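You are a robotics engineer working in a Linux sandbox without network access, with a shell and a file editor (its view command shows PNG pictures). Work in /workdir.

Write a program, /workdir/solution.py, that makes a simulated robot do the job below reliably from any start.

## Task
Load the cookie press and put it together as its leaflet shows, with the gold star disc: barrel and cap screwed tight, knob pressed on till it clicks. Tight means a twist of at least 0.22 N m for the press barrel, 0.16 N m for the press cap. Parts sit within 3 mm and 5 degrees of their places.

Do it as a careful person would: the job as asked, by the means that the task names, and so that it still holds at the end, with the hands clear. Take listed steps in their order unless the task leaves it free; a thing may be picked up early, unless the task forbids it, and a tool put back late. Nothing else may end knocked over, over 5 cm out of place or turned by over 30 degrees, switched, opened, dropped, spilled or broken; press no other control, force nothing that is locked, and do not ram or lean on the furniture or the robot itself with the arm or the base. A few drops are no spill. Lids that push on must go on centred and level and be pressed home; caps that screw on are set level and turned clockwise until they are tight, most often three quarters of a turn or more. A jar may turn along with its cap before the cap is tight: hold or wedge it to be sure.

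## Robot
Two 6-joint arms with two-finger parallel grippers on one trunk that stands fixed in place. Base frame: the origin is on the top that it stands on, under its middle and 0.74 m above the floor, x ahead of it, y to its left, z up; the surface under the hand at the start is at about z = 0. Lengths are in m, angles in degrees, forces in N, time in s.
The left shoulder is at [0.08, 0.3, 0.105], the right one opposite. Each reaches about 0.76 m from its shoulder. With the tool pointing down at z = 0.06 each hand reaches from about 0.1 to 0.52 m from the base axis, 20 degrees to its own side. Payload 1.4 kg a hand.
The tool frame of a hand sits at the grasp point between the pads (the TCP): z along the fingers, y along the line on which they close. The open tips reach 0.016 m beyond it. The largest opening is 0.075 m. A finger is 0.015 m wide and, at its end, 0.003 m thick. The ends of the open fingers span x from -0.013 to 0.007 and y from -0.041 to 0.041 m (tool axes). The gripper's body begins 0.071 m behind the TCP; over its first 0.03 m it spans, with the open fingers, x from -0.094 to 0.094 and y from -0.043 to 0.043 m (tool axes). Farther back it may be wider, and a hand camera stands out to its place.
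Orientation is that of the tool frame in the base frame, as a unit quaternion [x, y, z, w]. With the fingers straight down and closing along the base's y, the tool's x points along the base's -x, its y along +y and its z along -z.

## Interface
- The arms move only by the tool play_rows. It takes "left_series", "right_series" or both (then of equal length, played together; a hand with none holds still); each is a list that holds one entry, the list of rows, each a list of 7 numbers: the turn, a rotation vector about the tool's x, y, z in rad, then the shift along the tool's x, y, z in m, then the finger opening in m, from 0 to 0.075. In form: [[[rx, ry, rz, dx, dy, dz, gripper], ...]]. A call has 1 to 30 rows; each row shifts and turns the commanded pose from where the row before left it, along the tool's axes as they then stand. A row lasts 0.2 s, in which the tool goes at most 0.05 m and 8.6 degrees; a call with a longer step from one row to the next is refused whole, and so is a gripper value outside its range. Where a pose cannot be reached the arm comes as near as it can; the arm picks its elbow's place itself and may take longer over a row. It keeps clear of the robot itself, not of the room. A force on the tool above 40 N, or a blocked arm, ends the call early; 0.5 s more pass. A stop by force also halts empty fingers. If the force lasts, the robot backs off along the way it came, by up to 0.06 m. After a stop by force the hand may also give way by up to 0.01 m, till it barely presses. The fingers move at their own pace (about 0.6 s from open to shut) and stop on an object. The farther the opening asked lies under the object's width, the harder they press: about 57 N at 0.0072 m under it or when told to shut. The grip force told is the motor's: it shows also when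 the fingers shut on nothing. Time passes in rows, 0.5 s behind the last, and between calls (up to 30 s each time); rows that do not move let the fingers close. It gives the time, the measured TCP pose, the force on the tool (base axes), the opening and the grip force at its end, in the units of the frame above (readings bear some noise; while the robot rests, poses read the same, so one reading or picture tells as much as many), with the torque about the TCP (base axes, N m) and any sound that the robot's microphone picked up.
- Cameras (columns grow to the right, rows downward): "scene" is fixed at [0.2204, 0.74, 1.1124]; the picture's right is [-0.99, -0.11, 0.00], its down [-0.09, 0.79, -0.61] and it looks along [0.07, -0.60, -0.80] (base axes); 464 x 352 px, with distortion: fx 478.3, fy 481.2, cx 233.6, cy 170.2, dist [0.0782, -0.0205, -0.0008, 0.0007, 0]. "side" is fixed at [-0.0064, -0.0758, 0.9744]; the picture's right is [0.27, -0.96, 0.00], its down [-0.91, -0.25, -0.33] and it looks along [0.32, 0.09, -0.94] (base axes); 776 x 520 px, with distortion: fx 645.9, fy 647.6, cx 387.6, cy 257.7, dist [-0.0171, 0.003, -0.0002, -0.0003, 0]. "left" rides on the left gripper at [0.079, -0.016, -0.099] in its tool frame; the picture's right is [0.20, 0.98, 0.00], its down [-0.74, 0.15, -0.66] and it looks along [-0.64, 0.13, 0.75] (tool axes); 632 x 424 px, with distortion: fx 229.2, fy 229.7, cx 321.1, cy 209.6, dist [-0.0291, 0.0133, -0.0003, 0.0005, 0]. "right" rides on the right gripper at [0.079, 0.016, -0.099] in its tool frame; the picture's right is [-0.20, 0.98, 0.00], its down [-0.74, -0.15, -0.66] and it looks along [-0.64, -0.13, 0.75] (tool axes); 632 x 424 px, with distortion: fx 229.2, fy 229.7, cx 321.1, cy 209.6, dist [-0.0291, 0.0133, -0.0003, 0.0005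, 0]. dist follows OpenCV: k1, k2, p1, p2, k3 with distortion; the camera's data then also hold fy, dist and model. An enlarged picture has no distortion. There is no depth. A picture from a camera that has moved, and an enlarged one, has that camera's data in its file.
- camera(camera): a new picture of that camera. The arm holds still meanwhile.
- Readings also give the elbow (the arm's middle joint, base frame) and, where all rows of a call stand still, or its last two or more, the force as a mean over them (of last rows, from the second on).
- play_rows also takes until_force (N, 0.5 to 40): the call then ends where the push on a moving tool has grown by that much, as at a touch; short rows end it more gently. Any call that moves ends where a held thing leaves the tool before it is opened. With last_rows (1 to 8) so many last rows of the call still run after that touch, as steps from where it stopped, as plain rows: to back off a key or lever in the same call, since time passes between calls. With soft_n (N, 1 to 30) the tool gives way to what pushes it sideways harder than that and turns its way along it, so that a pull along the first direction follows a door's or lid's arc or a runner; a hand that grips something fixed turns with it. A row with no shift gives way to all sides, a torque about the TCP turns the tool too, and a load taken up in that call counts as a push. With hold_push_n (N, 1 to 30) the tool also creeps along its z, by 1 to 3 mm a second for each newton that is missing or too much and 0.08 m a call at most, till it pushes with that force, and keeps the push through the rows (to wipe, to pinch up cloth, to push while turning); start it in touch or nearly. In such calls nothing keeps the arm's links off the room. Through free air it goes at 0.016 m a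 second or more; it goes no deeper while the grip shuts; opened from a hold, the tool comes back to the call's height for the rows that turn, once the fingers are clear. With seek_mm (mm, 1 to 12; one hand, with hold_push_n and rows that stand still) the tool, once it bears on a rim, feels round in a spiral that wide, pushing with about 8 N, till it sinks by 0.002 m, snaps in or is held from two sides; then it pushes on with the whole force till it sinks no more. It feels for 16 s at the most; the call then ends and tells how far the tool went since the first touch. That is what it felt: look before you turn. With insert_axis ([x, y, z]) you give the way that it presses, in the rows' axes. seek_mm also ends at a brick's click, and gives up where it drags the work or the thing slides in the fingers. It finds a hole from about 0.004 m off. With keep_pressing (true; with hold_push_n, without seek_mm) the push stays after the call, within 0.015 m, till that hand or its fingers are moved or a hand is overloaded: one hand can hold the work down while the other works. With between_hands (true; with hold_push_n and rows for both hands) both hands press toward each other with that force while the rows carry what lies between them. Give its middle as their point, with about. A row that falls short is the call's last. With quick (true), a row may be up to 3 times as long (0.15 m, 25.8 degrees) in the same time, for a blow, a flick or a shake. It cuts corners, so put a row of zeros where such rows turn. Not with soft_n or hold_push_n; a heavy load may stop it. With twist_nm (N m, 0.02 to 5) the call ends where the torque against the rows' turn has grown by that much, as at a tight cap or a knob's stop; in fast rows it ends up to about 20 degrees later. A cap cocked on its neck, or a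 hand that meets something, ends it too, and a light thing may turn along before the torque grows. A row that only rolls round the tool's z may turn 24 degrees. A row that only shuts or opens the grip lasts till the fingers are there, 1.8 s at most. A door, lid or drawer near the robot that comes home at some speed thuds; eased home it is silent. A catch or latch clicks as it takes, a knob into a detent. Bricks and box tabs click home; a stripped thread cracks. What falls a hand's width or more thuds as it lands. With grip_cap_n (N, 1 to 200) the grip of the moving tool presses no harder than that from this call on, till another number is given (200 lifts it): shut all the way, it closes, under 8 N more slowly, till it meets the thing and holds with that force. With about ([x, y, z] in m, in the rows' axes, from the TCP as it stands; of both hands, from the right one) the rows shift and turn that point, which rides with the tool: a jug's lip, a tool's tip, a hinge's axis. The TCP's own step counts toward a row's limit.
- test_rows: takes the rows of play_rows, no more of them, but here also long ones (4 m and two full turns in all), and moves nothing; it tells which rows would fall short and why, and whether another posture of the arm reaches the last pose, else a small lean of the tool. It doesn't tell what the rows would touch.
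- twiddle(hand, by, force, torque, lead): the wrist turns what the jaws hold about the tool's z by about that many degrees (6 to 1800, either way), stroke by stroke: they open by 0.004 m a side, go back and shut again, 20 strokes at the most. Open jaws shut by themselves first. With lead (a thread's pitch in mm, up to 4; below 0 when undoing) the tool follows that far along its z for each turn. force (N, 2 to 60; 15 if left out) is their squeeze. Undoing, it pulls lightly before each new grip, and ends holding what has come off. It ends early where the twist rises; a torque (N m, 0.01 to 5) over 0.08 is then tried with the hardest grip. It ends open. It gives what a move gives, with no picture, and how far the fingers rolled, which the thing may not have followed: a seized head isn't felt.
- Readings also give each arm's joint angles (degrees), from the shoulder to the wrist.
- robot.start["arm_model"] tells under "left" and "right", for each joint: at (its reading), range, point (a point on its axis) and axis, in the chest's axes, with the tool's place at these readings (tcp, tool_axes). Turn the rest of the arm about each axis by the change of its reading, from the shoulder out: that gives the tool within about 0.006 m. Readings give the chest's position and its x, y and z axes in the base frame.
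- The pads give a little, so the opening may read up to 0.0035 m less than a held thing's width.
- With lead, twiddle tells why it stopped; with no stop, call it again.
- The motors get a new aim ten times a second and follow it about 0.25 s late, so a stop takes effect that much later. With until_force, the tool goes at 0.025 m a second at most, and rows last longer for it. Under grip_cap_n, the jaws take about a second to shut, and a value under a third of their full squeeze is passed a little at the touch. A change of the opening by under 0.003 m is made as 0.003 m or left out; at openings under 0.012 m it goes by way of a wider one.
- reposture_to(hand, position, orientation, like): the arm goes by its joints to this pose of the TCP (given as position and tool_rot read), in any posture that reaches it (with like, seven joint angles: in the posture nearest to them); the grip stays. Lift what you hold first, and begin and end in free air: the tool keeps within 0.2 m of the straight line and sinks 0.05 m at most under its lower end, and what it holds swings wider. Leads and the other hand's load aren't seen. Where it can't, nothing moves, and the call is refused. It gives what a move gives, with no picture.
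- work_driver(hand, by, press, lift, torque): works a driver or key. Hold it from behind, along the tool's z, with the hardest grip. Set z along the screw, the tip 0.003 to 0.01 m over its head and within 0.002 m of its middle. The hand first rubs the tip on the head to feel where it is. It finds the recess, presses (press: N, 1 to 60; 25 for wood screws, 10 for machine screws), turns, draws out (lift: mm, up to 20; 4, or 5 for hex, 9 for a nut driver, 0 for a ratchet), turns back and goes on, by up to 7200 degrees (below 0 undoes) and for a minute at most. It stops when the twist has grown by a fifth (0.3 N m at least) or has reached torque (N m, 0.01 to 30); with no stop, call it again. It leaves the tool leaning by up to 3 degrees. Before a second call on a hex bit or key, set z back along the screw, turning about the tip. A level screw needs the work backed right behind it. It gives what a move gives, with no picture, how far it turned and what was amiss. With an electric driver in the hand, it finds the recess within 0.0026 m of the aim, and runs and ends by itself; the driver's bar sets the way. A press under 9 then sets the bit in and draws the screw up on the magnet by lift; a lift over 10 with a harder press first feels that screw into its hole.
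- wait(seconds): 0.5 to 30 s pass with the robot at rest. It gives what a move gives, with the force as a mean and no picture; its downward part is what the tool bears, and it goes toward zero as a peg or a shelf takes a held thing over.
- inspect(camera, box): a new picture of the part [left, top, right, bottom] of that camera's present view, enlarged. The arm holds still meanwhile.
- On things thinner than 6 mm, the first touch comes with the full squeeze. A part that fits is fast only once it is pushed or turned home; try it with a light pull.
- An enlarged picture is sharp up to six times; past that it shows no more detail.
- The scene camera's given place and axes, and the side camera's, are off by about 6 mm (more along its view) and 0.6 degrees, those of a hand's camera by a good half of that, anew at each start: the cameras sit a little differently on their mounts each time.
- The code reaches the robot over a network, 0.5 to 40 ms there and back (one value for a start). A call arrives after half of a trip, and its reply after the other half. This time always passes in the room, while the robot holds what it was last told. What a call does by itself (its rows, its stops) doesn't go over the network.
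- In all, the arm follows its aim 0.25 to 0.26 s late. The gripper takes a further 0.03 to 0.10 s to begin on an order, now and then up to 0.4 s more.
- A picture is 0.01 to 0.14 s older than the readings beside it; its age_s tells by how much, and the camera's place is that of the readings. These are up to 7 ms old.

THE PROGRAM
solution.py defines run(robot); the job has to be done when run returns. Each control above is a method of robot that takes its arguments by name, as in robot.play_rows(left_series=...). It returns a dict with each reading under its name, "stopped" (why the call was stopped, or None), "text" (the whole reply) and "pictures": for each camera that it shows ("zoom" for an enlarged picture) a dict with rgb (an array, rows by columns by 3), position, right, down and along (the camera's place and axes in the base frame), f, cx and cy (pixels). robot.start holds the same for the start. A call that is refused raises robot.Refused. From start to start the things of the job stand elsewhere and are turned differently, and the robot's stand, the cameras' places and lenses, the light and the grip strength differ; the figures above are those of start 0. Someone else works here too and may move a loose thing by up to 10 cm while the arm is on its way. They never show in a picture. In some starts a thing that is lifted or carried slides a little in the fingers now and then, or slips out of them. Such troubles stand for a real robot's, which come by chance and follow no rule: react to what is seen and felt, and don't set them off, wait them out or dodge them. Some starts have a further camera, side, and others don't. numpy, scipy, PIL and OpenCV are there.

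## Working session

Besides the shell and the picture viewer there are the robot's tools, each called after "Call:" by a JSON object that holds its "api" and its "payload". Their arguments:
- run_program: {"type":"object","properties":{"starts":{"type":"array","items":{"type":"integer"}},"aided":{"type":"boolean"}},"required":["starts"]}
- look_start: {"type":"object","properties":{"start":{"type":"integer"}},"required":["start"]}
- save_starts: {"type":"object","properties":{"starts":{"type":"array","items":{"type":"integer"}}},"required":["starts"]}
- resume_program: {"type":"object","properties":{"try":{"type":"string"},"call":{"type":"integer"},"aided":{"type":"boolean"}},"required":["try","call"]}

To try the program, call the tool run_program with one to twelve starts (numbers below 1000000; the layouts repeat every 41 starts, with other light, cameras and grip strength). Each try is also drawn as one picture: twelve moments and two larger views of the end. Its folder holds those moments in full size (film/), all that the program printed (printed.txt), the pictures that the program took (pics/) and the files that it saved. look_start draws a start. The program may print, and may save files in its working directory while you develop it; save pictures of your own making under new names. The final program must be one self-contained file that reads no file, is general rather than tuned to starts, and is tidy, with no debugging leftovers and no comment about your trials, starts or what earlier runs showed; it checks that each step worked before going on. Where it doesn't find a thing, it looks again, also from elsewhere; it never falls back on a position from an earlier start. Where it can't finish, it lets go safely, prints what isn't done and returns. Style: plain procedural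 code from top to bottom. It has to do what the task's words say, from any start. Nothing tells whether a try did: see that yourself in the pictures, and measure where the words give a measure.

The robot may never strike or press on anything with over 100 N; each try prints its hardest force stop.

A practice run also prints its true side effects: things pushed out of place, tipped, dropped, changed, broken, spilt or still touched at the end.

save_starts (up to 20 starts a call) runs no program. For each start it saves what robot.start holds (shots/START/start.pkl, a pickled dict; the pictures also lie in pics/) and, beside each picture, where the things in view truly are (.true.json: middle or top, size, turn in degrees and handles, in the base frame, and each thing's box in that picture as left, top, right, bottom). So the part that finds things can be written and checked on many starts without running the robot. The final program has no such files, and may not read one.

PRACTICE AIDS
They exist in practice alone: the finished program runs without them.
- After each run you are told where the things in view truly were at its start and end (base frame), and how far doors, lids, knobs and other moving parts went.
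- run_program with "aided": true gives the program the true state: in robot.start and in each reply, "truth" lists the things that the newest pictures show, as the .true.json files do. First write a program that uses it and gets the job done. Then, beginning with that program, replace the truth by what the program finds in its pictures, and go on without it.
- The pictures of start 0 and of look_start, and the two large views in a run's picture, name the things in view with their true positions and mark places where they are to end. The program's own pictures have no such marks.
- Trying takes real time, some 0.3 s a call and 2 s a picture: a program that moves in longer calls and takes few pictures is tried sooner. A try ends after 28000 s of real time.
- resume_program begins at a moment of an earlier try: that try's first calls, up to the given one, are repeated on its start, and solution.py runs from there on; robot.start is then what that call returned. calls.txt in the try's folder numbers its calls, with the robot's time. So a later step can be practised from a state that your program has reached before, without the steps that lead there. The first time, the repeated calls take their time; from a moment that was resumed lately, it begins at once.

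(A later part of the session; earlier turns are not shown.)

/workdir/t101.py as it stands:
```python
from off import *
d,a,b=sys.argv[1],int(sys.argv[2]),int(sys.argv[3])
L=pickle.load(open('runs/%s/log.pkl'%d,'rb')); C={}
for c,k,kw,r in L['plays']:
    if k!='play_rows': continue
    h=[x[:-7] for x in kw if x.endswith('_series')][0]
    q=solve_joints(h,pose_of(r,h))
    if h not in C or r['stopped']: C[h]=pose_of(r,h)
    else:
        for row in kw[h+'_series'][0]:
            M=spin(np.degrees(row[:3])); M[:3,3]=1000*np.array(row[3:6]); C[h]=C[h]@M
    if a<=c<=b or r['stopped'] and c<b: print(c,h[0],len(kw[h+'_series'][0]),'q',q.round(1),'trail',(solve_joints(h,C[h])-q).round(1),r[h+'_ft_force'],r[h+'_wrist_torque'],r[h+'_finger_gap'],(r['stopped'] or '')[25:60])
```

```bash
cd /workdir; cat runs/096_start209/dev.txt | cut -c1-200
```

```text
== call 142 surveyed cpu 53
  plan gold disc ('left', [-21.0, 7.0, 118.0, 37.0, 8.0, 17.0], 17, 9) 2.8 0
  see gold disc 0.79 [ 0.97  0.02 -0.06] 2.9
  see gold disc 0.78 [ 1.16 -1.03 -0.66] 1.0
  held gold disc 0.88 [ 3.01  0.58 14.73] [-0.3  -0.   -0.95] was [ 2.17 -0.48 15.69] gap 45.2
  press foot 0.82 [371.93  37.05   1.24] [-0.38 -0.11]
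  aim 48 [ 1.64 -0.47 -7.96] 0.21
  press foot 0.81 [372.24  37.58   1.41] [-0.22 -0.05]
  aim 48 [ 0.27  0.21 -0.48] 0.12
  press foot 0.8 [372.25  37.56   1.43] [-0.21 -0.06]
  aim 39.99425773316289 [ 0.35  0.16 -8.51] 0.14
  press foot 0.79 [372.54  37.74   1.39] [-0.21 -0.05]
  aim 39.99425773316289 [0.09 0.36 0.01] 0.1
  lower 1.1 [ 0.21  0.06 -1.33] [ 0.05 -0.15 -0.69  0.03 -0.03 -0.  ] 1.0
  height gold disc [373.41  38.24   1.65] rest 0.85 0.47 [0. 0.] part 0.82 0.49 [0. 0.]
  hole 0.27
== call 176 gold disc cpu 56
  plan barrel ('right', [33.0, -18.0, 143.0, 40.0, 27.0, 14.0], -66, 80) 2.8 0
  see barrel 0.67 [0.05 0.67 1.14] 0.1
  see barrel 0.68 [ 0.21 -1.42  0.17] 0.2
  lower 12.0 [ 0.21 -0.76 -7.44] [ 0.47  2.28 -1.31 -0.22  0.07 -0.79] 0.0
  stood barrel 0.69 [ 359.66 -419.3    -2.15] [-0.   -0.02  1.  ]
  plan barrel ('right', [-20.0, -4.0, 117.0, 40.0, 5.0, 9.0], 31, 92) 2.8 0
  see barrel 0.7 [ 3.52 -2.15 -0.7 ] 0.6
  see barrel 0.69 [0.3  0.21 0.76] 0.2
  press foot 0.54 [372.9   41.55   1.1 ] [-0.31 -0.27]
  aim 48 [ 1.61  4.9  -5.95] 0.65
  press foot 0.53 [373.29  41.91   2.07] [-0.45 -0.22]
  aim 48 [1.2  1.83 1.61] 0.34
  press foot 0.54 [373.93  40.46   1.1 ] [-0.33 -0.12]
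  aim 48 [ 0.09 -0.52 -1.45] 0.32
  press foot 0.53 [373.94  40.47   1.12] [-0.32 -0.11]
  aim 37 [  0.11  -0.5  -12.41] 0.33
  press foot 0.51 [374.03  39.55   1.06] [-0.22 -0.14]
  aim 37 [ 0.15 -0.92 -0.49] 0.1
  press foot 0.51 [374.01  40.37   0.7 ] [-0.25 -0.13]
  aim 37 [-0.22  0.91 -0.71] 0.07
  press foot 0.5 [374.44  40.24   1.01] [-0.34 -0.18]
  aim 37 [0.51 1.31 2.44] 0.33
  press foot 0.52 [373.85  40.57   0.69] [-0.32 -0.13]
  aim 37 [-0.71  0.32  0.15] 0.04
  lower 11.0 [-0.13 -0.12 -6.82] [ 0.36  0.31 -0.35  0.04  0.01 -0.03] 0.0
  press foot 0.43 [373.76  41.36   1.44] [-0.81 -1.07]
  stroke 22 0 [0.1  0.02 0.01 0.05] [-0.37 -2.26 -4.47] 65
  regrip 0.7 [374.49  40.01  29.89]
  stroke 22 0 [ 0.12  0.13  0.05  0.1   0.05  0.04 -0.08] [-1.51 -1.83 -4.52] 185
  regrip 0.67 [374.85  40.1   28.55]
  stroke 22 0 [ 0.09  0.07  0.08  0.05  0.01 -0.03  0.  ] [-1.77 -2.44 -5.22] 311
  regrip 0.69 [374.7   39.71  27.23]
  stroke 22 0 [ 0.16  0.13  0.11  0.09  0.03  0.03 -0.04 -0.1 ] [-1.97 -1.25 -4.74] 436
  regrip 0.7 [374.75  40.32  26.19]
  stroke 22 0 [0.09 0.06 0.08 0.07 0.06 0.2  0.19] [-10.86   0.94  -5.46] 560
  regrip 0.69 [362.31  45.41  24.54]
  stroke 22 12 [0.32 0.34 0.31 0.29 0.41 0.48] [-6.85  6.45 -6.51] 621
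  height barrel [353.86  57.18  -0.12] rest 0.62 0.33 [0.  0.5] part 0.61 0.26 [0. 0.]
== call 398 barrel cpu 70
  plan brown dough ('left', [8.0, -26.0, 147.0, 43.0, -18.0, -43.0], 24, 22) 3.1 0
  see brown dough 0.83 [-1.8   0.31 -0.52] 0.3
  see brown dough 0.8 [-0.64  0.55 -0.07] 0.2
  [410] stopped in row 1 (left hand): the held thing left the tool; the commanded pose is now the measured one | stopped in row 1 (left hand): the held thing left the tool; the commanded pose is now t
  press mouth 0.69 [354.4   53.47  -0.34] [ 0.15 -0.46]
  aim 143 [ 1.8  -8.74 -9.06] 0.12
  press mouth 0.67 [354.32  53.94  -0.25] [ 0.17 -0.57]
  aim 143 [0.28 0.54 0.74] 0.16
  press mouth 0.67 [354.38  53.82  -0.26] [ 0.16 -0.52]
  aim 132 [ -1.18   1.48 -10.26] 0.12
  press mouth 0.66 [354.34  54.55  -0.28] [ 0.28 -0.71]
  aim 132 [ 0.44  0.38 -0.01] 0.05
  lower 12.0 [ -0.15  -0.85 -12.11] [ 0.01  0.31  0.72 -0.   -0.    0.  ] 0.0
  [432] None | heard: thud
  height brown dough [354.89  54.55   0.16] rest 0.72 0.42 [0. 0.] part 0.63 0.39 [ 0.  -0.5]
== call 437 brown dough cpu 73
  plan cream dough ('left', [-13.0, -5.0, 132.0, 30.0, -2.0, -5.0], 24, 22) 2.4 0
  see cream dough 0.71 [-1.94  1.5   3.63] 0.9
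  see cream dough 0.73 [-0.57  0.41 -0.21] 0.2
  [449] stopped in row 1 (left hand): the held thing left the tool; the commanded pose is now the measured one | stopped in row 1 (left hand): the held thing left the tool; the commanded pose is now t
  press mouth 0.7 [354.27  53.31  -0.08] [ 0.13 -0.38]
  aim 143 [-0.85 -2.02 -7.6 ] 0.15
  press mouth 0.66 [354.22  53.52  -0.15] [ 0.2  -0.49]
  aim 143 [ 0.53 -0.51  1.21] 0.29
  press mouth 0.67 [354.33  53.46  -0.19] [ 0.17 -0.47]
  aim 132 [-0.94  0.44 -9.79] 0.31
  press mouth 0.68 [354.83  54.72  -0.14] [ 0.24 -0.7 ]
  aim 132 [ 0.37  1.02 -0.67] 0.37
  lower 9.9 [ -0.26  -0.87 -10.15] [ 0.25  0.11 -0.33 -0.04  0.05 -0.06] 1.0
  height cream dough [353.36  55.03   0.2 ] rest 0.72 0.43 [0. 0.] part 0.70 0.38 [-0.5  0. ]
== call 487 cream dough cpu 77
  plan pink dough ('right', [63.0, 16.0, 114.0, 21.0, 20.0, 28.0], 38, 22) 2.6 0
  see pink dough 0.87 [-0.41  1.31 -1.22] 0.3
  see pink dough 0.9 [ 0.19 -0.15  0.07] 0.1
  [502] stopped in row 1 (right hand): the held thing left the tool; the commanded pose is now the measured one | stopped in row 1 (right hand): the held thing left the tool; the commanded pose is now
  held pink dough 0.8 [12.91 -0.58 25.58] [-0.61 -0.   -0.79] was [13.69 -2.23 25.12] gap 35.9
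  press mouth 0.8 [355.16  56.92  -0.67] [0.21 0.31]
  aim 143 [ 1.79  5.74 -6.18] 0.42
  press mouth 0.76 [354.02  58.14   0.1 ] [0.08 0.2 ]
  aim 143 [-0.94  1.56  1.34] 0.34
  press mouth 0.77 [354.04  58.1    0.1 ] [0.07 0.22]
  aim 132 [-2.17  0.37 -9.66] 0.35
  press mouth 0.72 [354.45  57.72  -0.42] [0.05 0.33]
  aim 132 [ 1.46 -0.2  -1.92] 0.16
  press mouth 0.7 [355.31  57.06  -0.59] [0.07 0.39]
  aim 132 [ 1.54 -0.21 -0.78] 0.08
  press mouth 0.71 [355.45  56.89  -0.6 ] [0.12 0.28]
  aim 132 [ 1.16 -0.17 -0.19] 0.13
  lower 10.7 [ -0.1   -0.07 -11.41] [ 0.5   0.23 -0.44  0.04 -0.    0.04] 1.0
  height pink dough [354.95  55.98  -0.09] rest 0.67 0.35 [0. 0.] part 0.68 0.30 [0. 0.]
== call 548 pink dough cpu 82
  plan plunger ('left', [-60.0, 23.0, 91.0, 34.0, 4.0, 5.0], 31, 58) 2.7 0
  see plunger 0.79 [-3.9  -5.38  3.77] 0.9
  see plunger 0.78 [-0.28  0.04  0.84] 0.1
  held plunger 0.83 [30.95  0.75 56.14] [-0.52  0.   -0.85] was [31.09 -0.34 57.76] gap 9.7
  press mouth 0.7 [354.66  55.71  -0.67] [ 0.49 -0.62]
  aim 143 [ 2.05 -3.13 -8.41] 0.61
  press mouth 0.68 [354.37  55.59  -0.32] [ 0.57 -0.76]
  aim 143 [ 0.46 -1.33  1.85] 0.47
  press mouth 0.69 [354.48  55.55  -0.39] [ 0.53 -0.76]
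  aim 132 [ 1.31 -1.85 -9.17] 0.45
  press mouth 0.68 [353.37  54.5   -0.48] [ 0.64 -0.79]
  aim 132 [ 0.62 -0.41  0.01] 0.11
  lower 40.0 [  0.45   0.82 -37.16] [ 0.33 -0.39 -0.43 -0.07 -0.09  0.02] 0.0
  height plunger [354.64  55.18  -0.02] rest 0.61 0.37 [0. 0.] part 0.66 0.33 [0. 2.]
== call 597 plunger cpu 86
  plan cap ('left', [-55.0, 44.0, 68.0, 36.0, 2.0, 4.0], 31, 12) 3.7 0
  see cap 0.9 [ 1.03 -2.67  3.62] 0.3
  see cap 0.88 [-1.02 -0.5   0.38] 0.0
  press mouth 0.76 [355.33  55.74  -0.18] [ 0.29 -0.49]
  aim 193 [ 1.87  1.41 -5.66] 0.35
  press mouth 0.75 [355.32  55.5   -0.25] [ 0.26 -0.47]
  aim 193 [ 1.27 -0.12  0.23] 0.18
  press mouth 0.75 [355.3   55.48  -0.26] [ 0.26 -0.48]
  aim 182 [  0.49   0.34 -10.81] 0.18
  press mouth 0.75 [355.14  55.65  -0.46] [ 0.29 -0.54]
  aim 182 [ 0.58 -0.15 -0.27] 0.24
  lower 61.0 [  0.09   0.69 -54.49] [ 1.33 -0.93 -2.23 -0.04 -0.1   0.  ] 0.0
  stroke 18 0 [ 0.02  0.12  0.04  0.01 -0.02] [-1.09  0.95 -3.15] 80
  regrip 0.77 [353.52  54.51 125.65]
  stroke 18 0 [ 0.07  0.05  0.03  0.04  0.07 -0.03 -0.02] [ 0.02  1.61 -3.84] 206
  regrip 0.77 [353.36  54.54 124.11]
  stroke 18 0 [0.07 0.12 0.09 0.1  0.14 0.1  0.1  0.05] [ 1.38  2.2  -3.62] 330
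  regrip 0.77 [353.76  54.64 122.78]
  stroke 18 0 [0.09 0.09 0.07 0.06 0.1  0.11 0.02] [ 0.27  2.11 -3.77] 455
  regrip 0.79 [353.75  54.62 121.34]
  stroke 18 2 [0.05 0.05 0.05 0.23 0.26 0.24 0.33 0.35] [-0.63  8.38 -4.36] 568
  height cap [355.76  64.43   0.86] rest 0.54 0.35 [0. 0.] part 0.78 0.19 [0. 0.]
== call 741 cap cpu 91
  plan collar ('right', [5.0, 1.0, 132.0, 22.0, -27.0, -41.0], 38, 12) 4.4 0
  see collar 0.9 [2.54 0.06 3.2 ] 0.3
  see collar 0.89 [-0.41 -0.37 -0.32] 0.1
  held collar 0.9 [ 7.21 -0.26 16.26] [-0.61 -0.   -0.79] was [ 7.24  0.85 16.45] gap 25.0
  press cap 0.82 [356.68  65.56   0.08] [-0.2   0.16]
  aim 193 [  1.01   4.69 -10.09] 0.28
  press cap 0.82 [356.1   66.88   0.47] [-0.3   0.01]
  aim 193 [-0.46  0.7   0.39] 0.11
  press cap 0.82 [356.09  66.87   0.49] [-0.29  0.02]
  aim 182 [  0.27   1.36 -10.58] 0.11
  press cap 0.83 [356.7   66.53   0.38] [-0.33  0.  ]
  aim 182 [ 0.38 -0.71  0.69] 0.11
  lower 51.0 [ -0.16  -0.2  -46.51] [ 0.71  0.47 -0.81  0.06 -0.09  0.02] 0.0
  height collar [356.65  67.4    0.24] rest 0.60 0.35 [0. 0.] part 0.73 0.17 [-0.5  0.5]
== call 789 collar cpu 96
  plan knob ('right', [10.0, 21.0, 107.0, 39.0, 34.0, 59.0], 38, 20) 4.1 0
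  press cap 0.66 [356.96  65.3   -0.35] [-0.96  1.25]
  press cap 0.66 [356.75  65.09  -0.18] [-0.94  1.23]
  press cap 0.63 [355.55  63.55   1.2 ] [ 0.88 -0.02]
  press cap 0.59 [354.85  62.75   1.33] [ 0.86 -0.11]
  plan knob ('right', [-12.0, 22.0, 107.0, 41.0, -45.0, -73.0], 45, 20) 4.1 0
  see knob 0.32 [ 5.53 -9.97  7.65] 20.6
  found knob [ 465.21 -366.83   -0.64] [-0.01  0.    1.  ] 0.81
  plan knob ('right', [-7.0, 12.0, 126.0, 1.0, 7.0, 5.0], 45, 20) 3.6 0
  see knob 0.76 [ 2.21 -2.78  2.76] 0.6
  see knob 0.73 [ 0.29 -0.6   0.11] 0.0
  held knob 0.77 [14.27 -0.26 21.84] [-0.71  0.   -0.71] was [14.6   0.69 21.96] gap 37.1
  press cap 0.7 [354.46  65.72   1.54] [0.16 0.13]
  aim 212.0 [ -1.5    5.01 -11.95] 0.75
  press cap 0.72 [354.57  67.77   0.75] [ 0.05 -0.03]
  aim 212.0 [0.3  2.01 0.51] 0.36
  press cap 0.72 [354.48  67.56   0.6 ] [ 0.07 -0.02]
  aim 212.0 [1.24 0.99 0.34] 0.31
  press cap 0.73 [354.48  67.52   0.58] [ 0.07 -0.  ]
  aim 201.0 [  1.09   0.29 -10.76] 0.42
  press cap 0.75 [354.52  67.72   0.14] [ 0.13 -0.03]
  aim 201.0 [0.25 0.29 0.16] 0.11
  lower 18.0 [-0.22 -0.26 -4.1 ] [ 0.54  0.87 -1.64  0.02 -0.01  0.02] -7.2
  feel 0 [-1.32 -1.83 -9.47]
  [875] None | heard: snap
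  click at 22 True [ -0.48  -0.21 -20.09  -0.01   0.08   0.05]
  lower 19.0 [ -0.41  -0.4  -16.08] [ 0.3   0.37 -0.68 -0.    0.04  0.  ] 0.0
  height knob [357.3   64.58   0.88] rest 0.51 0.31 [0. 0.] part 0.75 0.12 [0.  0.5]
== call 891 knob cpu 103
the cookie press is loaded and put together
== call 894 end cpu 103
```

```bash
cd /workdir; cat src/f_build.py src/g_knob.py src/h_run.py
```

```text
# ---------------------------------------------------------------- building the press

LIFT = 19.0  # the plunger is held this far off the dough while the knob is pressed on
FOOT, MOUTH, CAP, COLLAR, ROD = ("foot", 0), ("mouth", 117), ("cap", 119), ("collar", 135), ("rod", 148)
# The leaflet's steps: the height of each part's seat, the height at which it first meets the
# press, and the pieces of the press that it is aimed by.
STEPS = {
    "gold disc": (20, 34, (FOOT,)),
    "barrel": (24, 34, (FOOT,)),
    "brown dough": (24, 129, (MOUTH,)),
    "cream dough": (48, 129, (MOUTH,)),
    "pink dough": (72, 129, (MOUTH,)),
    "plunger": (96, 129, (MOUTH,)),
    "cap": (119, 179, (MOUTH, ROD)),
    "collar": (135, 179, (CAP, ROD)),
    "knob": (168, 179 + LIFT, (CAP, COLLAR, ("rod", 148 + LIFT))),
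}
DROPPED_IN = ("gold disc", *SOFT)        # the fingers can't follow these into the bore
TWISTS = {"barrel": 0.22, "cap": 0.16}   # N m
TURNS = {"barrel": 565, "cap": 540}      # after so many degrees a thread has run out
PUSHES = {"barrel": 22, "cap": 18}       # N; this keeps the foot from turning along too soon
THREAD = 6.0                             # a screwed part first rests this far above its seat
# A part comes down this far beyond the place that the camera sees it over.
DRIFTS = {**dict.fromkeys(SOFT, 1.7), "plunger": -1.1, "cap": 0.9, "collar": -1.0, "knob": 0.9}
TIP_CORNERS = np.array([(-7, 0, 16), (7, 0, 16)])


def set_press(pose):
    for name, height in job["stack"].items():
        places[name] = shift(origin(pose) + height * Z)


def picture_of_press(hand, shape, spread):
    low, high, radius = extent(shape)
    size = np.hypot(radius, (high - low) / 2) + 2 * spread + 4
    picture = close_up(hand, origin(places["foot"], (low + high) / 2), size)
    if picture is None:
        raise Trouble("the press is out of view")
    if arms[hand]["held"]:
        rings = [(r * cos(turn), r * sin(turn), z)
                 for r, z, _ in SECTIONS[arms[hand]["held"][0]] for turn in range(0, 360, 20)]
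        cover(picture, apply(held_pose(hand), np.array(rings)))
    return picture


def fit_rod(picture, shape, press):
    """The press's pose as its rod has it, which may stand a little aside or, if held up, too low."""
    press, is_held_up = facing(press, picture["eye"])[0], shape[-1] != ROD
    offsets = np.array([(0, y, z) for y in np.arange(-4, 4.1, 0.25)
                        for z in np.arange(-7 if is_held_up else -1, 1.1, 0.5)])
    poses = press @ shift(offsets)
    ratings = rate_poses(picture, shape, poses, max(picture["focal"] / 300, 1.2), 1.0, shape[-1:])
    best = poses[np.argmax(ratings - ((offsets / [1, 25, 40]) ** 2).sum(axis=1))]
    return polish(picture, shape[-1:], best, best, (0.5, 0.2), (2, 1.2))[0]


def look_at_press(hand, shape, spread, least=0.38):
    """Measure the pose of the press from some pieces of it; a rod among them has the last word."""
    picture, high = picture_of_press(hand, shape, spread), extent(shape)[1]
    body = tuple(piece for piece in shape if piece[0] != "rod")
    press, rating = fit_shape(picture, body, places["foot"], (spread, 0.7))
    print("  press", shape[0][0], round(rating, 2), origin(press), np.degrees(axis_of(press)[:2]))  # DEV
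    if rating < least:
        raise Trouble("the press is not where it was")
    set_press(shift(origin(press, high) - high * Z))
    return press if body == shape else fit_rod(picture, shape, press)


def aim(hand, name, level, tolerance, spread, beyond=0.0):
    """Bring the held part over the axis of the press, or so far beyond it as the camera sees it."""
    shape = STEPS[name][2]
    top = extent(shape)[1]
    for _ in range(6):
        held = look_at_held(hand, (1, 1.5))
        press = look_at_press(hand, shape, spread, 0.3 if name == "barrel" else 0.38)
        axis = unit(axis_of(press) + Z)
        away = unit((origin(held) - origin(eye_pose(hand))) * [1, 1, 0])
        target = origin(press, top) + (level - top) * axis + beyond * away
        error, tilt = target - origin(held), angle_between(axis_of(held), axis)
        print("  aim", level, error, round(tilt, 2)); LOG.setdefault("aims", []).append((CALLS[0], name, level, held, press, axis, away, top))  # DEV
        goal = shift(target) @ swing(axis_of(held), axis) @ shift(-origin(held)) @ tool_pose(hand)
        if norm(error[:2]) < tolerance and abs(error[2]) < 2 * tolerance and tilt < tolerance:
            break
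        slide(hand, goal, 0.8 * tolerance)
        spread = 1.5
    return goal


def stages_for(name):
    """The poses that a part passes through over the press, for each way round that it may be."""
    seat, mouth = STEPS[name][:2]
    lowest = mouth + 3 if name in DROPPED_IN else seat + (LIFT if name == "knob" else 2)
    goals = shift(origin(places["foot"], lowest)) @ spin(Z, ROLLS)
    turned = [goals @ spin(Z, -80)] if name in TWISTS else []
    return [shift((mouth + 22 - lowest) * Z) @ goals, goals, *turned]


def plan_fitting(name):
    """A grasp with which a part can go straight onto the press, or None."""
    if name not in places:
        search(name)
    upward = axis_of(places[name])[2]
    if (abs(upward) if name in EITHER_WAY_UP else upward) < 0.75:
        return None
    hovers, goals, *turned = stages_for(name)
    return plan_grasp(name, [goals, hovers, *turned], 0, fitting_leans(name))


def take_for_fitting(name):
    """Grip a part so that it can be fitted, standing it up first if need be; the hand."""
    for _ in range(7):
        plan = plan_fitting(name)
        if plan is None:
            stand_up(name)
        elif take(name, *plan):
            return plan[0]
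    raise Trouble(f"the {name} could not be picked up")


def finger_reach(hand):
    """The height, on the held part's axis, of the lowest corner of the fingers."""
    return apply(inv(arms[hand]["held"][1]), TIP_CORNERS)[:, 2].min()


def feel_for_pin(hand, level):
    """Rub the knob round on the pin's top, ever harder sideways; whether the tool sinks to this level."""
    joints, point = arms[hand]["joints"], origin(held_pose(hand))
    for first in range(0, 1440, 180):
        turns = first + np.arange(0, 180, 30)
        forces = [(1 + turn / 500) * np.array([cos(turn), sin(turn), 0]) - 3.5 * Z for turn in turns]
        stopped = drive(hand, [pushing(hand, joints, point, force) for force in forces], 6)
        print("  feel", first, origin(held_pose(hand)) - point)  # DEV
        aside = norm((origin(held_pose(hand)) - point)[:2])
        if stopped or job["clicked"] or origin(tool_pose(hand))[2] < level or aside > 8:
            break
    relax(hand)
    return origin(tool_pose(hand))[2] < level + 1 and norm((origin(held_pose(hand)) - point)[:2]) < 7.5


def comes_off(hand, height):
    """Lift the held part by this much; if something holds it back, return to where it was."""
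    joints = arms[hand]["joints"]
    if attempt(slide, hand, shift(height * Z) @ tool_pose(hand), 4):
        return True
    drive(hand, [joints], 5)
    return False


def set_on(name):
    """Fetch a part and lower it into or onto the press; the hand, which still holds it."""
    seat, mouth, shape = STEPS[name]
    hand = take_for_fitting(name)
    lift(hand)
    carry(hand, stages_for(name)[:2], 0)
    aim(hand, name, mouth + 14, 2.0, 4)
    for beyond in np.array([0.0, 0.0, -1.3, 1.3, -2.6, 2.6]) - DRIFTS.get(name, 0):
        level = mouth + 3 + max(-finger_reach(hand), 0)
        start = aim(hand, name, level, 1.2 if name in DROPPED_IN else 0.9, 1.5, beyond)
        if name in DROPPED_IN:
            way = level - mouth - (3.5 if name in SOFT else 2.0) + finger_reach(hand)
            is_in = lower(hand, start, way, make_up=4) > way - 3
        else:
            way = level - seat - THREAD * (name in TWISTS) - LIFT * (name == "knob")
            is_in = lower(hand, start, way + 4) > way - 5
        if name in SOFT and norm((origin(tool_pose(hand)) - origin(start))[:2]) > 1.9:
            is_in = False  # dough that rubs on the mouth turns in the fingers, and would jam
        if name == "barrel":
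            held = look_at_held(hand, (1, 1.5))
            is_in = origin(inv(look_at_press(hand, shape, 1.0, 0)) @ held)[2] < mouth - 2
        if name == "knob":
            is_in = (is_in or job["clicked"] or feel_for_pin(hand, origin(start)[2] - way + 5)
                     or job["clicked"])
        if is_in:
            return hand
        slide(hand, shift((origin(start) - origin(tool_pose(hand)) + 3) * Z) @ tool_pose(hand), 3)
    raise Trouble(f"the {name} won't go in")


def shows_hole(picture, press):
    """Whether the dark hole in the foot shows, which the disc would cover."""
    ring = apply(press, np.array([(13 * cos(turn), 13 * sin(turn), 24) for turn in range(0, 360, 10)]))
    reddish, _, level = np.median(arms[picture["hand"]]["wood"], axis=0)
    red = np.median(pixel_values(colour_logs(picture)[0], project(picture, ring), 0))
    print("  hole %.2f" % (red - level - reddish))  # DEV
    return red < level + reddish - 0.7


def height_over_seat(hand, name):
    """How far a part stands above its seat on the press; infinite if it isn't seen there."""
    part = ((name, STEPS[name][0]),)
    rest = tuple(piece for piece in job["stack"].items() if piece[0] != name)
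    picture = picture_of_press(hand, rest + part, 2)
    press = fit_shape(picture, rest + part, places["foot"], (3, 0.7))[0]
    highest = 5 if name == "gold disc" else 8  # any higher, the foot's rim would pass for the disc's
    offsets = np.array([(0, y, z) for y in np.arange(-2, 2.1, 0.5)
                        for z in np.arange(-8, highest + 0.1, 0.5)])
    poses, width = press @ shift(offsets), max(picture["focal"] / 300, 1.2)
    below, above = (rate_poses(picture, rest + part, poses, width, 1.5, pieces) for pieces in (rest, part))
    print("  height", name, origin(press), "rest %.2f %.2f" % (below.max(), np.median(below)), offsets[below.argmax()][1:], "part %.2f %.2f" % (above.max(), np.median(above)), offsets[above.argmax()][1:])  # DEV
    if above.max() < 0.45 or name == "gold disc" and (above.max() < 0.6 or shows_hole(picture, press)):
        return np.inf
    return (offsets[above.argmax()] - offsets[below.argmax()])[2]


def is_seated(hand, name):
    """Whether a part that has left the fingers is in its place; else note if it lies askew on top."""
    seat, mouth = STEPS[name][:2]
    places.pop(name, None)
    if -4.5 < height_over_seat(hand, name) < 4.5 + THREAD * (name in TWISTS):
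        return True
    top = min(mouth, 179)
    guesses = places["foot"] @ shift(np.linspace(max(seat + 8, top - 40), top, 5)[:, None] * Z)
    picture = close_up(hand, origin(guesses[2], LENGTH[name] / 2), LENGTH[name] / 2 + 55)
    if picture:
        pose, rating = fit_shape(picture, alone(name), guesses, (6, 15))
        print("  askew", name, round(rating, 2), origin(pose), axis_of(pose), has_paint(picture, name, pose))  # DEV
        shows = rating > 0.6 and has_paint(picture, name, pose) > 0.25
        if name != "gold disc":
            if shows and origin(pose)[2] > seat + 6:
                places[name] = pose
        elif abs(axis_of(pose)[2]) > cos(17):
            return shows  # a slight slant in the bore is pressed flat by the barrel
        elif rating > 0.55:  # at a steeper one it mirrors the room, so its paint tells nothing
            places[name] = pose
    return False


def nudge(hand, name):
    """With shut fingers, stroke a part that lies aslant in the mouth: dough tips upright toward its
    high side, and the disc slides off the rim toward its low side."""
    pose = places.pop(name)
    axis = axis_of(pose) * np.sign(axis_of(pose)[2])
    uphill = unit(Z - axis[2] * axis)
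    touch = origin(pose, LENGTH[name] / 2) + (LENGTH[name] * axis + RADIUS[name] * uphill) / 2
    stroke = unit(uphill * [1, 1, 0]) * (9 if name in SOFT else -9)
    set_fingers(hand, 0, 20)
    tool = tool_pose(hand)
    tips = apply(tool, TIP_CORNERS)
    start = shift(touch + 8 * Z - tips[tips[:, 2].argmin()]) @ tool
    slide(hand, shift(6 * Z) @ start, 2, 8)
    slide(hand, start, 1, 8)
    lower(hand, start, 12)
    drive(hand, [joints_for(hand, shift(stroke - 13 * Z) @ start)], 2)
    print("  nudged", origin(tool_pose(hand)) - origin(start), load_at(hand, touch))  # DEV
    relax(hand)
    slide(hand, shift(6 * Z) @ start, 3)
    slide(hand, tool, 3)
    set_fingers(hand, opening_for(name))


def gets_seated(hand, name):
    """Whether a part that has left the fingers is in its place, if need be after a few nudges."""
    for nudges in range(5):
        if is_seated(hand, name):
            return True
        if nudges == 4 or name not in places or name not in DROPPED_IN:
            return False
        nudge(hand, name)


def add_to_press(name):
    job["stack"][name] = STEPS[name][0]
    set_press(places["foot"])


def fit_loose(name):
    """Set a part in. If it isn't seen in its seat, it may have ended up elsewhere."""
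    hand = set_on(name)
    release(hand)
    draw_back(hand)
    if not gets_seated(hand, name) and (name in places or attempt(search, name)):
        raise Trouble(f"the {name} is not in its seat")
    add_to_press(name)


# ---------------------------------------------------------------- screwing

def arc(hand, tool, centre, way, push):
    """Commands that carry the tool round an upright axis, pushing down, as far as there is room."""
    turns = spin(Z, way * np.arange(0.0, 131, 5))
    path = joints_for(hand, shift(centre) @ turns @ shift(-centre) @ tool)
    least = np.clip(joint_room(path[0]) - 0.5, -1, 3)
    path = path[np.cumprod(joint_room(path) > least) > 0]
    if len(path) == 0:
        raise Trouble(f"the {hand} arm has no room to turn")
    body = len(UPPER_BALLS) + len(FORE_BALLS) + len(WRIST_BALLS) + len(PALM_BALLS) + 1
    room = room_around(hand, path, 75)[:, :body].min(axis=1)
    commands = np.array([pushing(hand, joints, centre, -push * Z) for joints in path])
    usable = (joint_room(commands) > least) & (room > min(room[0] - 1, 0))
    return commands[:max(np.cumprod(usable).sum(), 1)]


def is_tight(name, twist):
    """The joints' friction can pass for a twist, so far more is wanted until the thread has run out."""
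    return twist > TWISTS[name] + (0.14 if job["turned"] > TURNS[name] else 0.34)


def turn_stroke(hand, name, push):
    """Turn the held part clockwise till the arm's reach ends, it is tight or the foot starts to
    wander; the twist reached."""
    centre = origin(tool_pose(hand), PAD)
    path = arc(hand, tool_pose(hand), centre, -1, push)
    twists, twist = [0.0], 0.0
    while len(path):
        count, before = 4 if twists[-1] < 0.12 else 2, tool_pose(hand)
        stopped = drive(hand, path[:count], 6)
        job["turned"] -= turn_of(tool_pose(hand) @ inv(before))[2]
        if stopped == "out of reach":
            break
        if stopped:
            raise Trouble(f"the turn was stopped: {stopped}")
        path, pads = path[count:], origin(tool_pose(hand), PAD)
        twists.append((job["reply"][hand + "_wrist_torque"][2] - load_at(hand, pads)[5] - 0.05) / 2)
        twist = max(min(twists[-2:]), twists[-1] - 0.15)
        if is_tight(name, twist) or norm((pads - centre)[:2]) > 9:
            break
    print("  stroke", push, len(path), np.array(twists[1:]), origin(tool_pose(hand), PAD) - centre, round(job["turned"]))  # DEV
    return twist


def regrip(hand, name, grasp):
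    """Swing the open hand back round a part on the press and grip it anew."""
    top = origin(places[name], LENGTH[name])
    upright = nearest_like(shift(top - LENGTH[name] * Z), tool_pose(hand) @ inv(grasp))
    back = arc(hand, upright @ grasp, top, 1, 0)
    drive(hand, back[:max(len(back) - 1, 1)], 10)
    zero_strain(hand)
    pose, rating = look_closely(hand, alone(name), upright, (2, 2))
    print("  regrip", round(rating, 2), origin(pose))  # DEV
    if rating < least_rating(name) - 0.04:
        raise Trouble(f"the {name} is not where it was let go")
    bottom = origin(pose, LENGTH[name]) - LENGTH[name] * Z
    set_press(shift([*bottom[:2], origin(places["foot"])[2]]))
    places[name] = nearest_like(shift(bottom), tool_pose(hand) @ inv(grasp))
    slide(hand, places[name] @ grasp, 1)
    grip(hand, name)
    relax(hand)


def fit_screwed(name):
    """Set a part on, unless it is on already, and turn it stroke by stroke till it is tight."""
    hand = take_for_fitting(name) if name in job["stack"] else set_on(name)
    job["stack"][name] = STEPS[name][0]
    grasp, push = inv(arms[hand]["held"][1]), PUSHES[name]
    for _ in range(14):
        twist = turn_stroke(hand, name, push)
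        release(hand)
        set_fingers(hand, 75)
        if is_tight(name, twist) or job["turned"] > TURNS[name]:
            set_press(shift([*origin(places[name], LENGTH[name])[:2], origin(places["foot"])[2]]))
            if height_over_seat(hand, name) < 2.6:
                if is_tight(name, twist) or push >= 30 and twist > TWISTS[name] + 0.04:
                    draw_back(hand)
                    return
                push = min(push + 4, 30)
        regrip(hand, name, grasp)
    raise Trouble(f"the {name} does not get tight")


# ---------------------------------------------------------------- the knob

PINCH_HEIGHT, PIN_HEIGHT, KNOB_HEIGHT = 158.5, 178.0, 188.0 + LIFT
PIN_LEANS = (24, 31, 38, 45, 52)


def approaches(hand, height, leans, rises):
    """Poses, in the frame of the press, for taking hold of its axis at this height; their costs."""
    grasps = (spin(Z, ROLLS) @ grasp_poses(height, np.array(leans))[:, None]).reshape(-1, 4, 4)
    tools = places["foot"] @ grasps
    stages = [shift(rise * Z) @ tools @ shift(-back * Z) for rise in rises for back in (0, STAND_OFF)]
    costs = posture_costs(hand, stages, 36)
    return grasps, costs + job["failures"] * job["random"].uniform(0, 0.3, len(tools))


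def cheapest(grasps, costs):
    if np.isinf(costs.min()):
        raise Trouble("there is no way to get at the press")
    return grasps[costs.argmin()]


def plan_pinch():
    """The left hand's hold on the rod that leaves the right hand the most room for pin and knob."""
    pinches, costs = approaches("left", PINCH_HEIGHT, (82, 90), (0,))
    for k in np.flatnonzero(np.isfinite(costs)):
        arms["left"]["post"] = joints_for("left", places["foot"] @ pinches[k])
        costs[k] += approaches("right", PIN_HEIGHT, PIN_LEANS, (0, LIFT))[1].min()
        costs[k] += 2 * approaches("right", KNOB_HEIGHT, (31, 38), (0, 33))[1].min()
    arms["left"]["post"] = posture("left", PARKED)
    return cheapest(pinches, costs)


def close_in(hand, grasp, shape, width, force):
    """Bring the fingers to a pose in the frame of the press, looking on the way, and shut them."""
    for distance in (HALF_WAY, 0):
        look_at_press(hand, shape, 3)
        slide(hand, places["foot"] @ grasp @ shift(-distance * Z), 1.0, 6)
    set_fingers(hand, 0, force)
    if not -4 < arms[hand]["gap"] - width < 4:
        raise Trouble(f"the plunger is not in the {hand} hand's fingers")


def hold_plunger_up(pinch):
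    """The right hand lifts the plunger by its pin, and the left pinches the rod above the collar."""
    pin = cheapest(*approaches("right", PIN_HEIGHT, PIN_LEANS, (0, LIFT)))
    arms["left"]["post"] = joints_for("left", places["foot"] @ pinch @ shift(-STAND_OFF * Z))
    travel("left", arms["left"]["post"])
    approach("right", places["foot"] @ pin, 30)
    close_in("right", pin, (CAP, COLLAR, ROD), 7.5, 30)
    slide("right", shift(LIFT * Z) @ tool_pose("right"), 1.0, 5)
    close_in("left", pinch, (CAP,), 10.8, 200)
    relax("left")
    arms["left"]["post"], job["free"] = arms["left"]["joints"], ("right",)
    job["stack"]["plunger"] += LIFT
    set_press(places["foot"])
    relax("right")
    set_fingers("right", 30)
    draw_back("right")


def let_go_of_rod():
    relax("left")
    set_fingers("left", 36)
    arms["left"]["post"], job["free"] = posture("left", PARKED), HANDS
    job["stack"]["plunger"] = STEPS["plunger"][0]
    draw_back("left")


def press_home(hand):
    """Push the held knob down, harder and harder, till it is heard to click.
    Without that sound it is lifted off again, unless it turns out to be fast."""
    joints, point = arms[hand]["joints"], origin(held_pose(hand))
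    for force in range(4, 40, 3):
        if job["clicked"] or drive(hand, [pushing(hand, joints, point, -force * Z)], 3):
            break
    print("  click at", force - 3, job["clicked"], load_at(hand, point))  # DEV
    relax(hand)
    if not job["clicked"] and comes_off(hand, 24):
        raise Trouble("the knob did not click")


def fit_knob(name):
    """Pressing the knob on would crush the dough, so the left hand takes the push off the plunger."""
    for _ in range(6):
        set_fingers("left", 36)
        pinch = plan_pinch()
        if name not in places:
            search(name)
        arms["left"]["post"], job["free"] = joints_for("left", places["foot"] @ pinch), ("right",)
        is_ready = origin(places[name])[2] < 100 and plan_fitting(name) is not None
        if is_ready:
            break
        arms["left"]["post"], job["free"] = posture("left", PARKED), HANDS
        stand_up(name)
    else:
        raise Trouble("the right hand can't get at the knob")
    hold_plunger_up(pinch)
    press_home(set_on(name))
    job["stack"][name] = STEPS[name][0]
    let_go_of_rod()
    lower("right", tool_pose("right"), LIFT)
    release("right")
    draw_back("right")
    if not abs(height_over_seat("right", name)) < 3.5:
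        print("the knob clicked, but is not seen at its height")


# ---------------------------------------------------------------- the job

def get_clear(hand, name):
    """Open the fingers and draw back or, with the part still in them, lift it off the press."""
    relax(hand)
    if name == "knob" and job["clicked"]:
        add_to_press(name)
    if arms[hand]["held"] and name not in job["stack"] and attempt(look_at_held, hand, (3, 8)):
        seat, mouth = STEPS[name][:2]
        bottom = origin(inv(places["foot"]) @ held_pose(hand))
        if name in TWISTS and norm(bottom[:2]) < 5 and bottom[2] < seat + THREAD + 2:
            add_to_press(name)  # its thread has caught, and it would take the press along
        elif not is_at_press(hand) or bottom[2] > mouth + 15 or comes_off(hand, mouth + 22 - bottom[2]):
            return
    arms[hand]["held"] = None
    set_fingers(hand, max(opening_for(name), arms[hand]["opening"]))
    if clearance(hand, arms[hand]["joints"], arms[hand]["gap"]) < 20:
        draw_back(hand)


def is_at_press(hand):
    return norm((origin(tool_pose(hand)) - origin(places["foot"]))[:2]) < 80


def check_press(hand):
    """Make sure of where the press stands, and search for it if it has been moved."""
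    shape = (CAP,) if "cap" in job["stack"] else (MOUTH,) if "barrel" in job["stack"] else (FOOT,)
    if attempt(look_at_press, hand, shape, 5):
        return True
    search("foot")
    set_press(places["foot"])
    return False


def visit_press(hand):
    for _ in range(2):
        top = extent(tuple(job["stack"].items()))[1]
        view = cheapest(*approaches(hand, top + 10, (17, 24, 31, 38), (0,)))
        travel(hand, joints_for(hand, places["foot"] @ view @ shift(-STAND_OFF * Z)))
        if check_press(hand):
            return
    raise Trouble("the press is lost from sight")


def recover(name):
    """After trouble, get back to empty hands and see what has become of the press and the part."""
    hand = job["busy"]
    was_at_press = is_at_press(hand)
    attempt(get_clear, hand, name)
    if job["free"] != HANDS:
        attempt(let_go_of_rod)
    if arms[hand]["held"]:
        put_down(hand)
    if was_at_press:
        visit_press(hand)
        if name not in places and gets_seated(hand, name):
            add_to_press(name)
            if name == "knob":  # it sits on the pin, but has not clicked
                del job["stack"][name]


def fit(name):
    """Do one step of the leaflet, trying again after trouble; whether it is done."""
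    step = fit_knob if name == "knob" else fit_screwed if name in TWISTS else fit_loose
    job.update(misses=0, doubts=0, turned=0.0, clicked=False)
    for job["failures"] in range(6):
        if not any(arms[hand]["held"] for hand in HANDS) and attempt(step, name):
            return True
        attempt(recover, name)
        if name in job["stack"] and name not in TWISTS:
            return True
    return False


def let_go(hand):
    """Lower what the hand holds till it bears on something, and open the fingers."""
    relax(hand)
    lower(hand, tool_pose(hand), max(lowest_point(arms[hand]["held"][0], held_pose(hand)), 0) + 4)
    release(hand)
    draw_back(hand)


def park(hand):
    if arms[hand]["held"]:
        attempt(let_go, hand)
    job["busy"], arms[hand]["post"] = hand, posture(hand, PARKED)
    travel(hand, arms[hand]["post"])


def find_everything():
    """Survey the table, and search for what that has missed, so that the arms keep clear of it."""
    survey()
    for name in ("foot", *STEPS):
        job["misses"] = 1
        if name not in places:
            attempt(search, name)
    if "foot" not in places:
        search("foot")
    set_press(places["foot"])


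def run(robot):
    begin(robot)
    to_do = list(STEPS)
    if attempt(find_everything):
        mark("surveyed")  # DEV
        while to_do and fit(to_do[0]):
            mark(to_do[0])  # DEV
            to_do.pop(0)
    for hand in sorted(HANDS, key=lambda hand: hand != job["busy"]):
        attempt(park, hand)
    print("not done: " + ", ".join(to_do) if to_do else "the cookie press is loaded and put together")
```

```bash
cd /workdir; python3 t101.py 096_start209 496 506; python3 t101.py 096_start209 536 548; python3 t101.py 096_start209 866 891; sed -n 495,506p runs/096_start209/calls.txt | cut -c1-250
```

```text
410 l 1 q [  8.4 -26.8 147.   43.7 -17.6 -42.6] trail [0. 0. 0. 0. 0. 0.] [-0.2, 0.0, 1.3] [-0.05, 0.03, -0.02] 0.0367 nd): the held thing left the tool; 
449 l 1 q [-13.2  -5.  130.7  31.6  -2.7  -4.9] trail [0. 0. 0. 0. 0. 0.] [0.9, 0.6, 1.0] [0.02, 0.05, -0.06] 0.0367 nd): the held thing left the tool; 
497 r 6 q [ 63.2  15.7 114.6  21.2  20.5  27.6] trail [-0.5  0.2 -0.2 -0.7 -0.7 -0.4] [-1.3, -0.9, 0.3] [-0.04, 0.03, -0.02] 0.0566 
498 r 1 q [ 63.3  15.9 114.4  20.6  20.4  27.5] trail [-0.5  0.2 -0.2 -0.4 -0.9 -0.2] [1.1, 2.2, -0.2] [-0.05, 0.03, -0.05] 0.0566 
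499 r 1 q [ 63.3  16.  114.2  20.7  20.2  27.6] trail [-0.5  0.  -0.1 -0.4 -0.9 -0.2] [-1.8, -0.9, 0.7] [-0.01, 0.02, 0.04] 0.0566 
500 r 1 q [ 63.2  16.1 114.2  20.7  20.   27.6] trail [-0.4  0.  -0.  -0.4 -0.7 -0.2] [-0.7, 0.1, 0.3] [-0.02, -0.06, 0.01] 0.0406 
501 r 2 q [ 63.2  16.1 114.2  20.7  20.   27.6] trail [-0.4  0.  -0.  -0.4 -0.7 -0.2] [-0.6, -0.2, 0.5] [-0.02, -0.03, -0.02] 0.0406 
502 r 1 q [ 63.4  16.  114.2  20.6  19.9  27.7] trail [0. 0. 0. 0. 0. 0.] [-0.1, -0.7, 0.4] [-0.01, 0.02, 0.0] 0.0367 and): the held thing left the tool;
503 r 2 q [ 63.4  16.  114.2  20.6  19.9  27.7] trail [ 0. -0.  0.  0.  0.  0.] [0.1, -0.6, -0.4] [-0.03, 0.02, -0.01] 0.0367 
504 r 1 q [ 63.3  16.  114.2  20.6  19.9  27.6] trail [ 0.1 -0.   0.   0.   0.   0. ] [-0.4, 0.3, 0.2] [0.0, -0.02, 0.0] 0.0398 
505 r 2 q [ 63.3  16.  114.2  20.6  19.9  27.6] trail [ 0.1 -0.   0.   0.   0.   0. ] [0.5, -0.5, 1.1] [0.0, -0.02, 0.04] 0.0398 
506 r 1 q [ 63.3  16.  114.2  20.6  19.9  27.7] trail [ 0.1  0.   0.  -0.   0.  -0. ] [0.9, 1.5, 0.5] [-0.01, 0.0, -0.04] 0.0367 
410 l 1 q [  8.4 -26.8 147.   43.7 -17.6 -42.6] trail [0. 0. 0. 0. 0. 0.] [-0.2, 0.0, 1.3] [-0.05, 0.03, -0.02] 0.0367 nd): the held thing left the tool; 
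449 l 1 q [-13.2  -5.  130.7  31.6  -2.7  -4.9] trail [0. 0. 0. 0. 0. 0.] [0.9, 0.6, 1.0] [0.02, 0.05, -0.06] 0.0367 nd): the held thing left the tool; 
502 r 1 q [ 63.4  16.  114.2  20.6  19.9  27.7] trail [0. 0. 0. 0. 0. 0.] [-0.1, -0.7, 0.4] [-0.01, 0.02, 0.0] 0.0367 and): the held thing left the tool;
536 r 1 q [48.7 18.1 81.3 46.1 -2.3 -3.5] trail [-0.1  0.1 -0.  -0.2 -0.1 -0.2] [0.0, -0.1, 0.4] [0.0, 0.03, 0.0] 0.0359 
537 r 1 q [48.6 18.3 81.2 46.2 -2.2 -3.5] trail [-0.1  0.1  0.  -0.3 -0.1 -0.2] [-0.7, -0.1, 0.0] [0.0, 0.0, -0.04] 0.0359 
540 r 3 q [48.5 18.2 82.6 44.8 -2.2 -3.6] trail [-0.2  0.   0.  -0.3 -0.2 -0.2] [0.5, 0.1, 0.4] [-0.03, -0.01, 0.0] 0.0359 
541 r 3 q [48.4 18.3 83.5 43.9 -2.3 -3.7] trail [-0.1 -0.1  0.5 -0.6 -0.1 -0.1] [0.7, 0.5, 0.5] [-0.04, 0.0, 0.01] 0.0359 
542 r 1 q [48.5 18.3 83.8 43.6 -2.3 -3.6] trail [-0.1 -0.1  0.3 -0.6 -0.1 -0.1] [-0.4, 0.7, 0.5] [-0.01, 0.01, -0.03] 0.0359 
543 r 1 q [48.5 18.3 83.9 43.3 -2.3 -3.7] trail [-0.1 -0.1  0.2 -0.2 -0.1 -0.1] [0.5, 0.9, 0.8] [0.01, 0.03, 0.01] 0.0417 
544 r 2 q [48.5 18.3 83.9 43.3 -2.3 -3.7] trail [-0.1 -0.1  0.2 -0.2 -0.1 -0.1] [0.3, 1.6, 0.7] [-0.03, 0.06, 0.0] 0.0417 
545 r 1 q [48.5 18.3 83.9 43.3 -2.2 -3.7] trail [-0.1 -0.1  0.2 -0.3 -0.2 -0.1] [-1.6, -1.0, -0.3] [0.0, 0.04, 0.01] 0.0569 
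546 r 2 q [48.5 18.3 83.9 43.3 -2.2 -3.7] trail [-0.1 -0.1  0.2 -0.3 -0.2 -0.1] [-0.3, -0.6, -0.3] [-0.03, 0.01, 0.02] 0.0569 
547 r 5 q [48.3 13.2 83.  49.8 -2.4 -3.9] trail [ 0.  -0.7  0.   0.   0.   0.1] [3.4, 2.7, 1.8] [0.06, -0.03, -0.03] 0.0569 
410 l 1 q [  8.4 -26.8 147.   43.7 -17.6 -42.6] trail [0. 0. 0. 0. 0. 0.] [-0.2, 0.0, 1.3] [-0.05, 0.03, -0.02] 0.0367 nd): the held thing left the tool; 
449 l 1 q [-13.2  -5.  130.7  31.6  -2.7  -4.9] trail [0. 0. 0. 0. 0. 0.] [0.9, 0.6, 1.0] [0.02, 0.05, -0.06] 0.0367 nd): the held thing left the tool; 
502 r 1 q [ 63.4  16.  114.2  20.6  19.9  27.7] trail [0. 0. 0. 0. 0. 0.] [-0.1, -0.7, 0.4] [-0.01, 0.02, 0.0] 0.0367 and): the held thing left the tool;
866 r 3 q [ 42.9  21.4  65.3  57.9 -27.1 -30.8] trail [ 0.2  0.1  0.6 -0.5  0.1 -0. ] [1.4, 0.4, 1.7] [-0.02, 0.08, 0.04] 0.0371 
867 r 8 q [ 42.9  21.9  66.1  58.1 -26.8 -30.9] trail [ 0.5  0.3  0.2  2.4 -0.9  0.7] [-3.4, -3.0, -3.5] [0.09, -0.08, 0.0] 0.0371 
868 r 2 q [ 42.9  21.9  66.   57.9 -26.7 -30.8] trail [ 0.2 -0.3  0.1 -0.1 -0.1  0.1] [2.1, 0.0, 1.4] [0.0, -0.03, -0.03] 0.0371 
869 r 8 q [ 42.9  21.9  66.2  58.  -26.5 -31. ] trail [0.2 1.  0.9 2.2 0.5 0.4] [-1.4, -1.3, 1.1] [0.06, -0.08, 0.03] 0.0371 
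870 r 6 q [ 43.   21.8  66.5  57.8 -26.3 -30.9] trail [0.1 2.  1.3 4.4 1.1 0.3] [4.1, 1.3, 8.2] [0.05, 0.01, -0.05] 0.0371 
871 r 6 q [ 42.8  22.   66.4  58.  -26.2 -31.2] trail [0.3 2.8 2.2 6.1 1.7 0.5] [-1.0, -1.7, 6.8] [0.13, -0.07, -0.08] 0.0371 
872 r 6 q [ 42.9  21.9  66.6  58.1 -26.1 -31. ] trail [0.2 3.9 2.7 8.  2.3 0.4] [0.0, -0.8, 10.6] [0.15, -0.1, 0.0] 0.0371 
873 r 6 q [ 42.9  22.3  65.9  58.9 -25.9 -31.1] trail [0.3 4.4 4.2 9.1 2.8 0.4] [-2.9, -1.7, 10.8] [0.2, -0.18, -0.08] 0.0371 
874 r 6 q [ 43.   22.1  66.5  58.5 -25.7 -31.2] trail [ 0.2  5.7  4.4 11.5  3.3  0.5] [1.0, 0.1, 17.1] [0.11, -0.14, -0.01] 0.0371 
875 r 6 q [ 42.9  22.   67.2  58.2 -25.7 -30.9] trail [ 0.3  6.7  4.4 13.7  4.   0.2] [1.6, 1.1, 18.2] [0.2, -0.27, -0.03] 0.0371 
876 r 15 q [ 42.9  21.7  66.7  57.3 -26.6 -31. ] trail [ 0.2 -0.   0.4  0.8  0.7  0.2] [2.6, 3.1, 3.3] [0.02, 0.05, -0.03] 0.0371 
877 r 2 q [ 43.   21.7  66.7  57.3 -26.5 -30.9] trail [ 0.1 -0.4  0.2 -0.3 -0.1  0.1] [2.9, 1.9, 1.6] [-0.07, 0.04, -0.03] 0.0371 
878 l 1 q [-16.9  -6.8 152.  -54.7  53.6   1.3] trail [-1.4 -0.7 -0.6  1.4 -1.4  0.1] [-2.1, -1.0, 0.5] [-0.01, -0.06, 0.09] 0.0097 
879 l 1 q [-17.   -6.8 152.  -54.8  53.6   1.4] trail [-1.3 -0.7 -0.5  1.4 -1.4 -0. ] [0.4, 0.3, -0.5] [-0.02, -0.01, -0.01] 0.0359 
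880 l 2 q [-17.   -6.8 152.  -54.8  53.6   1.4] trail [-1.3 -0.7 -0.5  1.4 -1.4 -0. ] [-0.2, -0.7, -0.5] [-0.02, -0.05, 0.0] 0.0359 
881 l 5 q [ -8.  -13.3 156.6 -53.1  62.5   1.5] trail [-1.3 -1.3 -0.3  2.5 -1.3  0.5] [0.3, -1.1, -2.2] [0.0, -0.06, 0.06] 0.0359 
882 r 3 q [ 43.   21.3  68.7  55.8 -26.6 -31.1] trail [ 0.1 -0.3  0.1 -0.3 -0.1  0.3] [2.0, 0.7, -0.1] [0.01, 0.02, -0.01] 0.0371 
883 r 3 q [ 43.   21.1  70.5  54.5 -26.6 -31.1] trail [ 0.1 -0.4  0.  -0.4 -0.   0.4] [1.5, 0.7, 0.5] [0.01, 0.03, -0.01] 0.0371 
884 r 3 q [ 43.   20.6  72.1  52.9 -26.5 -31. ] trail [ 0.2 -0.2  0.2 -0.3 -0.1  0.3] [1.9, 1.0, 2.8] [-0.03, 0.05, -0.01] 0.0371 
885 r 1 q [ 43.   20.1  72.9  52.2 -26.5 -31.1] trail [ 0.1  0.1 -0.1 -0.  -0.1  0.3] [2.3, 1.3, 2.4] [-0.06, 0.05, 0.02] 0.0371 
886 r 1 q [ 43.   20.1  72.9  52.3 -26.5 -31. ] trail [ 0.1  0.1 -0.1 -0.1 -0.1  0.3] [1.0, 2.0, 1.2] [0.01, 0.03, 0.01] 0.041 
887 r 2 q [ 43.   20.1  72.9  52.3 -26.5 -31. ] trail [ 0.1  0.1 -0.1 -0.1 -0.1  0.3] [1.5, 1.6, 1.2] [0.02, 0.01, 0.02] 0.041 
888 r 1 q [ 43.   20.1  72.9  52.2 -26.5 -31. ] trail [ 0.1  0.1 -0.1 -0.  -0.1  0.3] [1.9, 1.1, 0.5] [0.01, -0.04, -0.01] 0.0562 
889 r 2 q [ 43.   20.1  72.9  52.2 -26.5 -31. ] trail [ 0.1  0.1 -0.1 -0.  -0.1  0.3] [1.6, 1.1, 1.0] [-0.01, 0.01, 0.01] 0.0562 
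890 r 5 q [ 40.2  16.1  70.8  59.5 -28.3 -33.6] trail [ 0.  -0.1 -0.4  0.1 -0.1  0.2] [0.3, 1.2, 0.0] [-0.01, -0.03, -0.06] 0.0562 
495 505.3 s play_rows
496 505.3 s inspect
497 507.2 s play_rows
498 507.9 s play_rows
499 508.7 s play_rows
500 509.6 s play_rows
501 510.5 s play_rows
502 511.9 s play_rows
503 512.8 s play_rows
504 513.6 s play_rows
505 514.5 s play_rows
506 515.2 s play_rows
```

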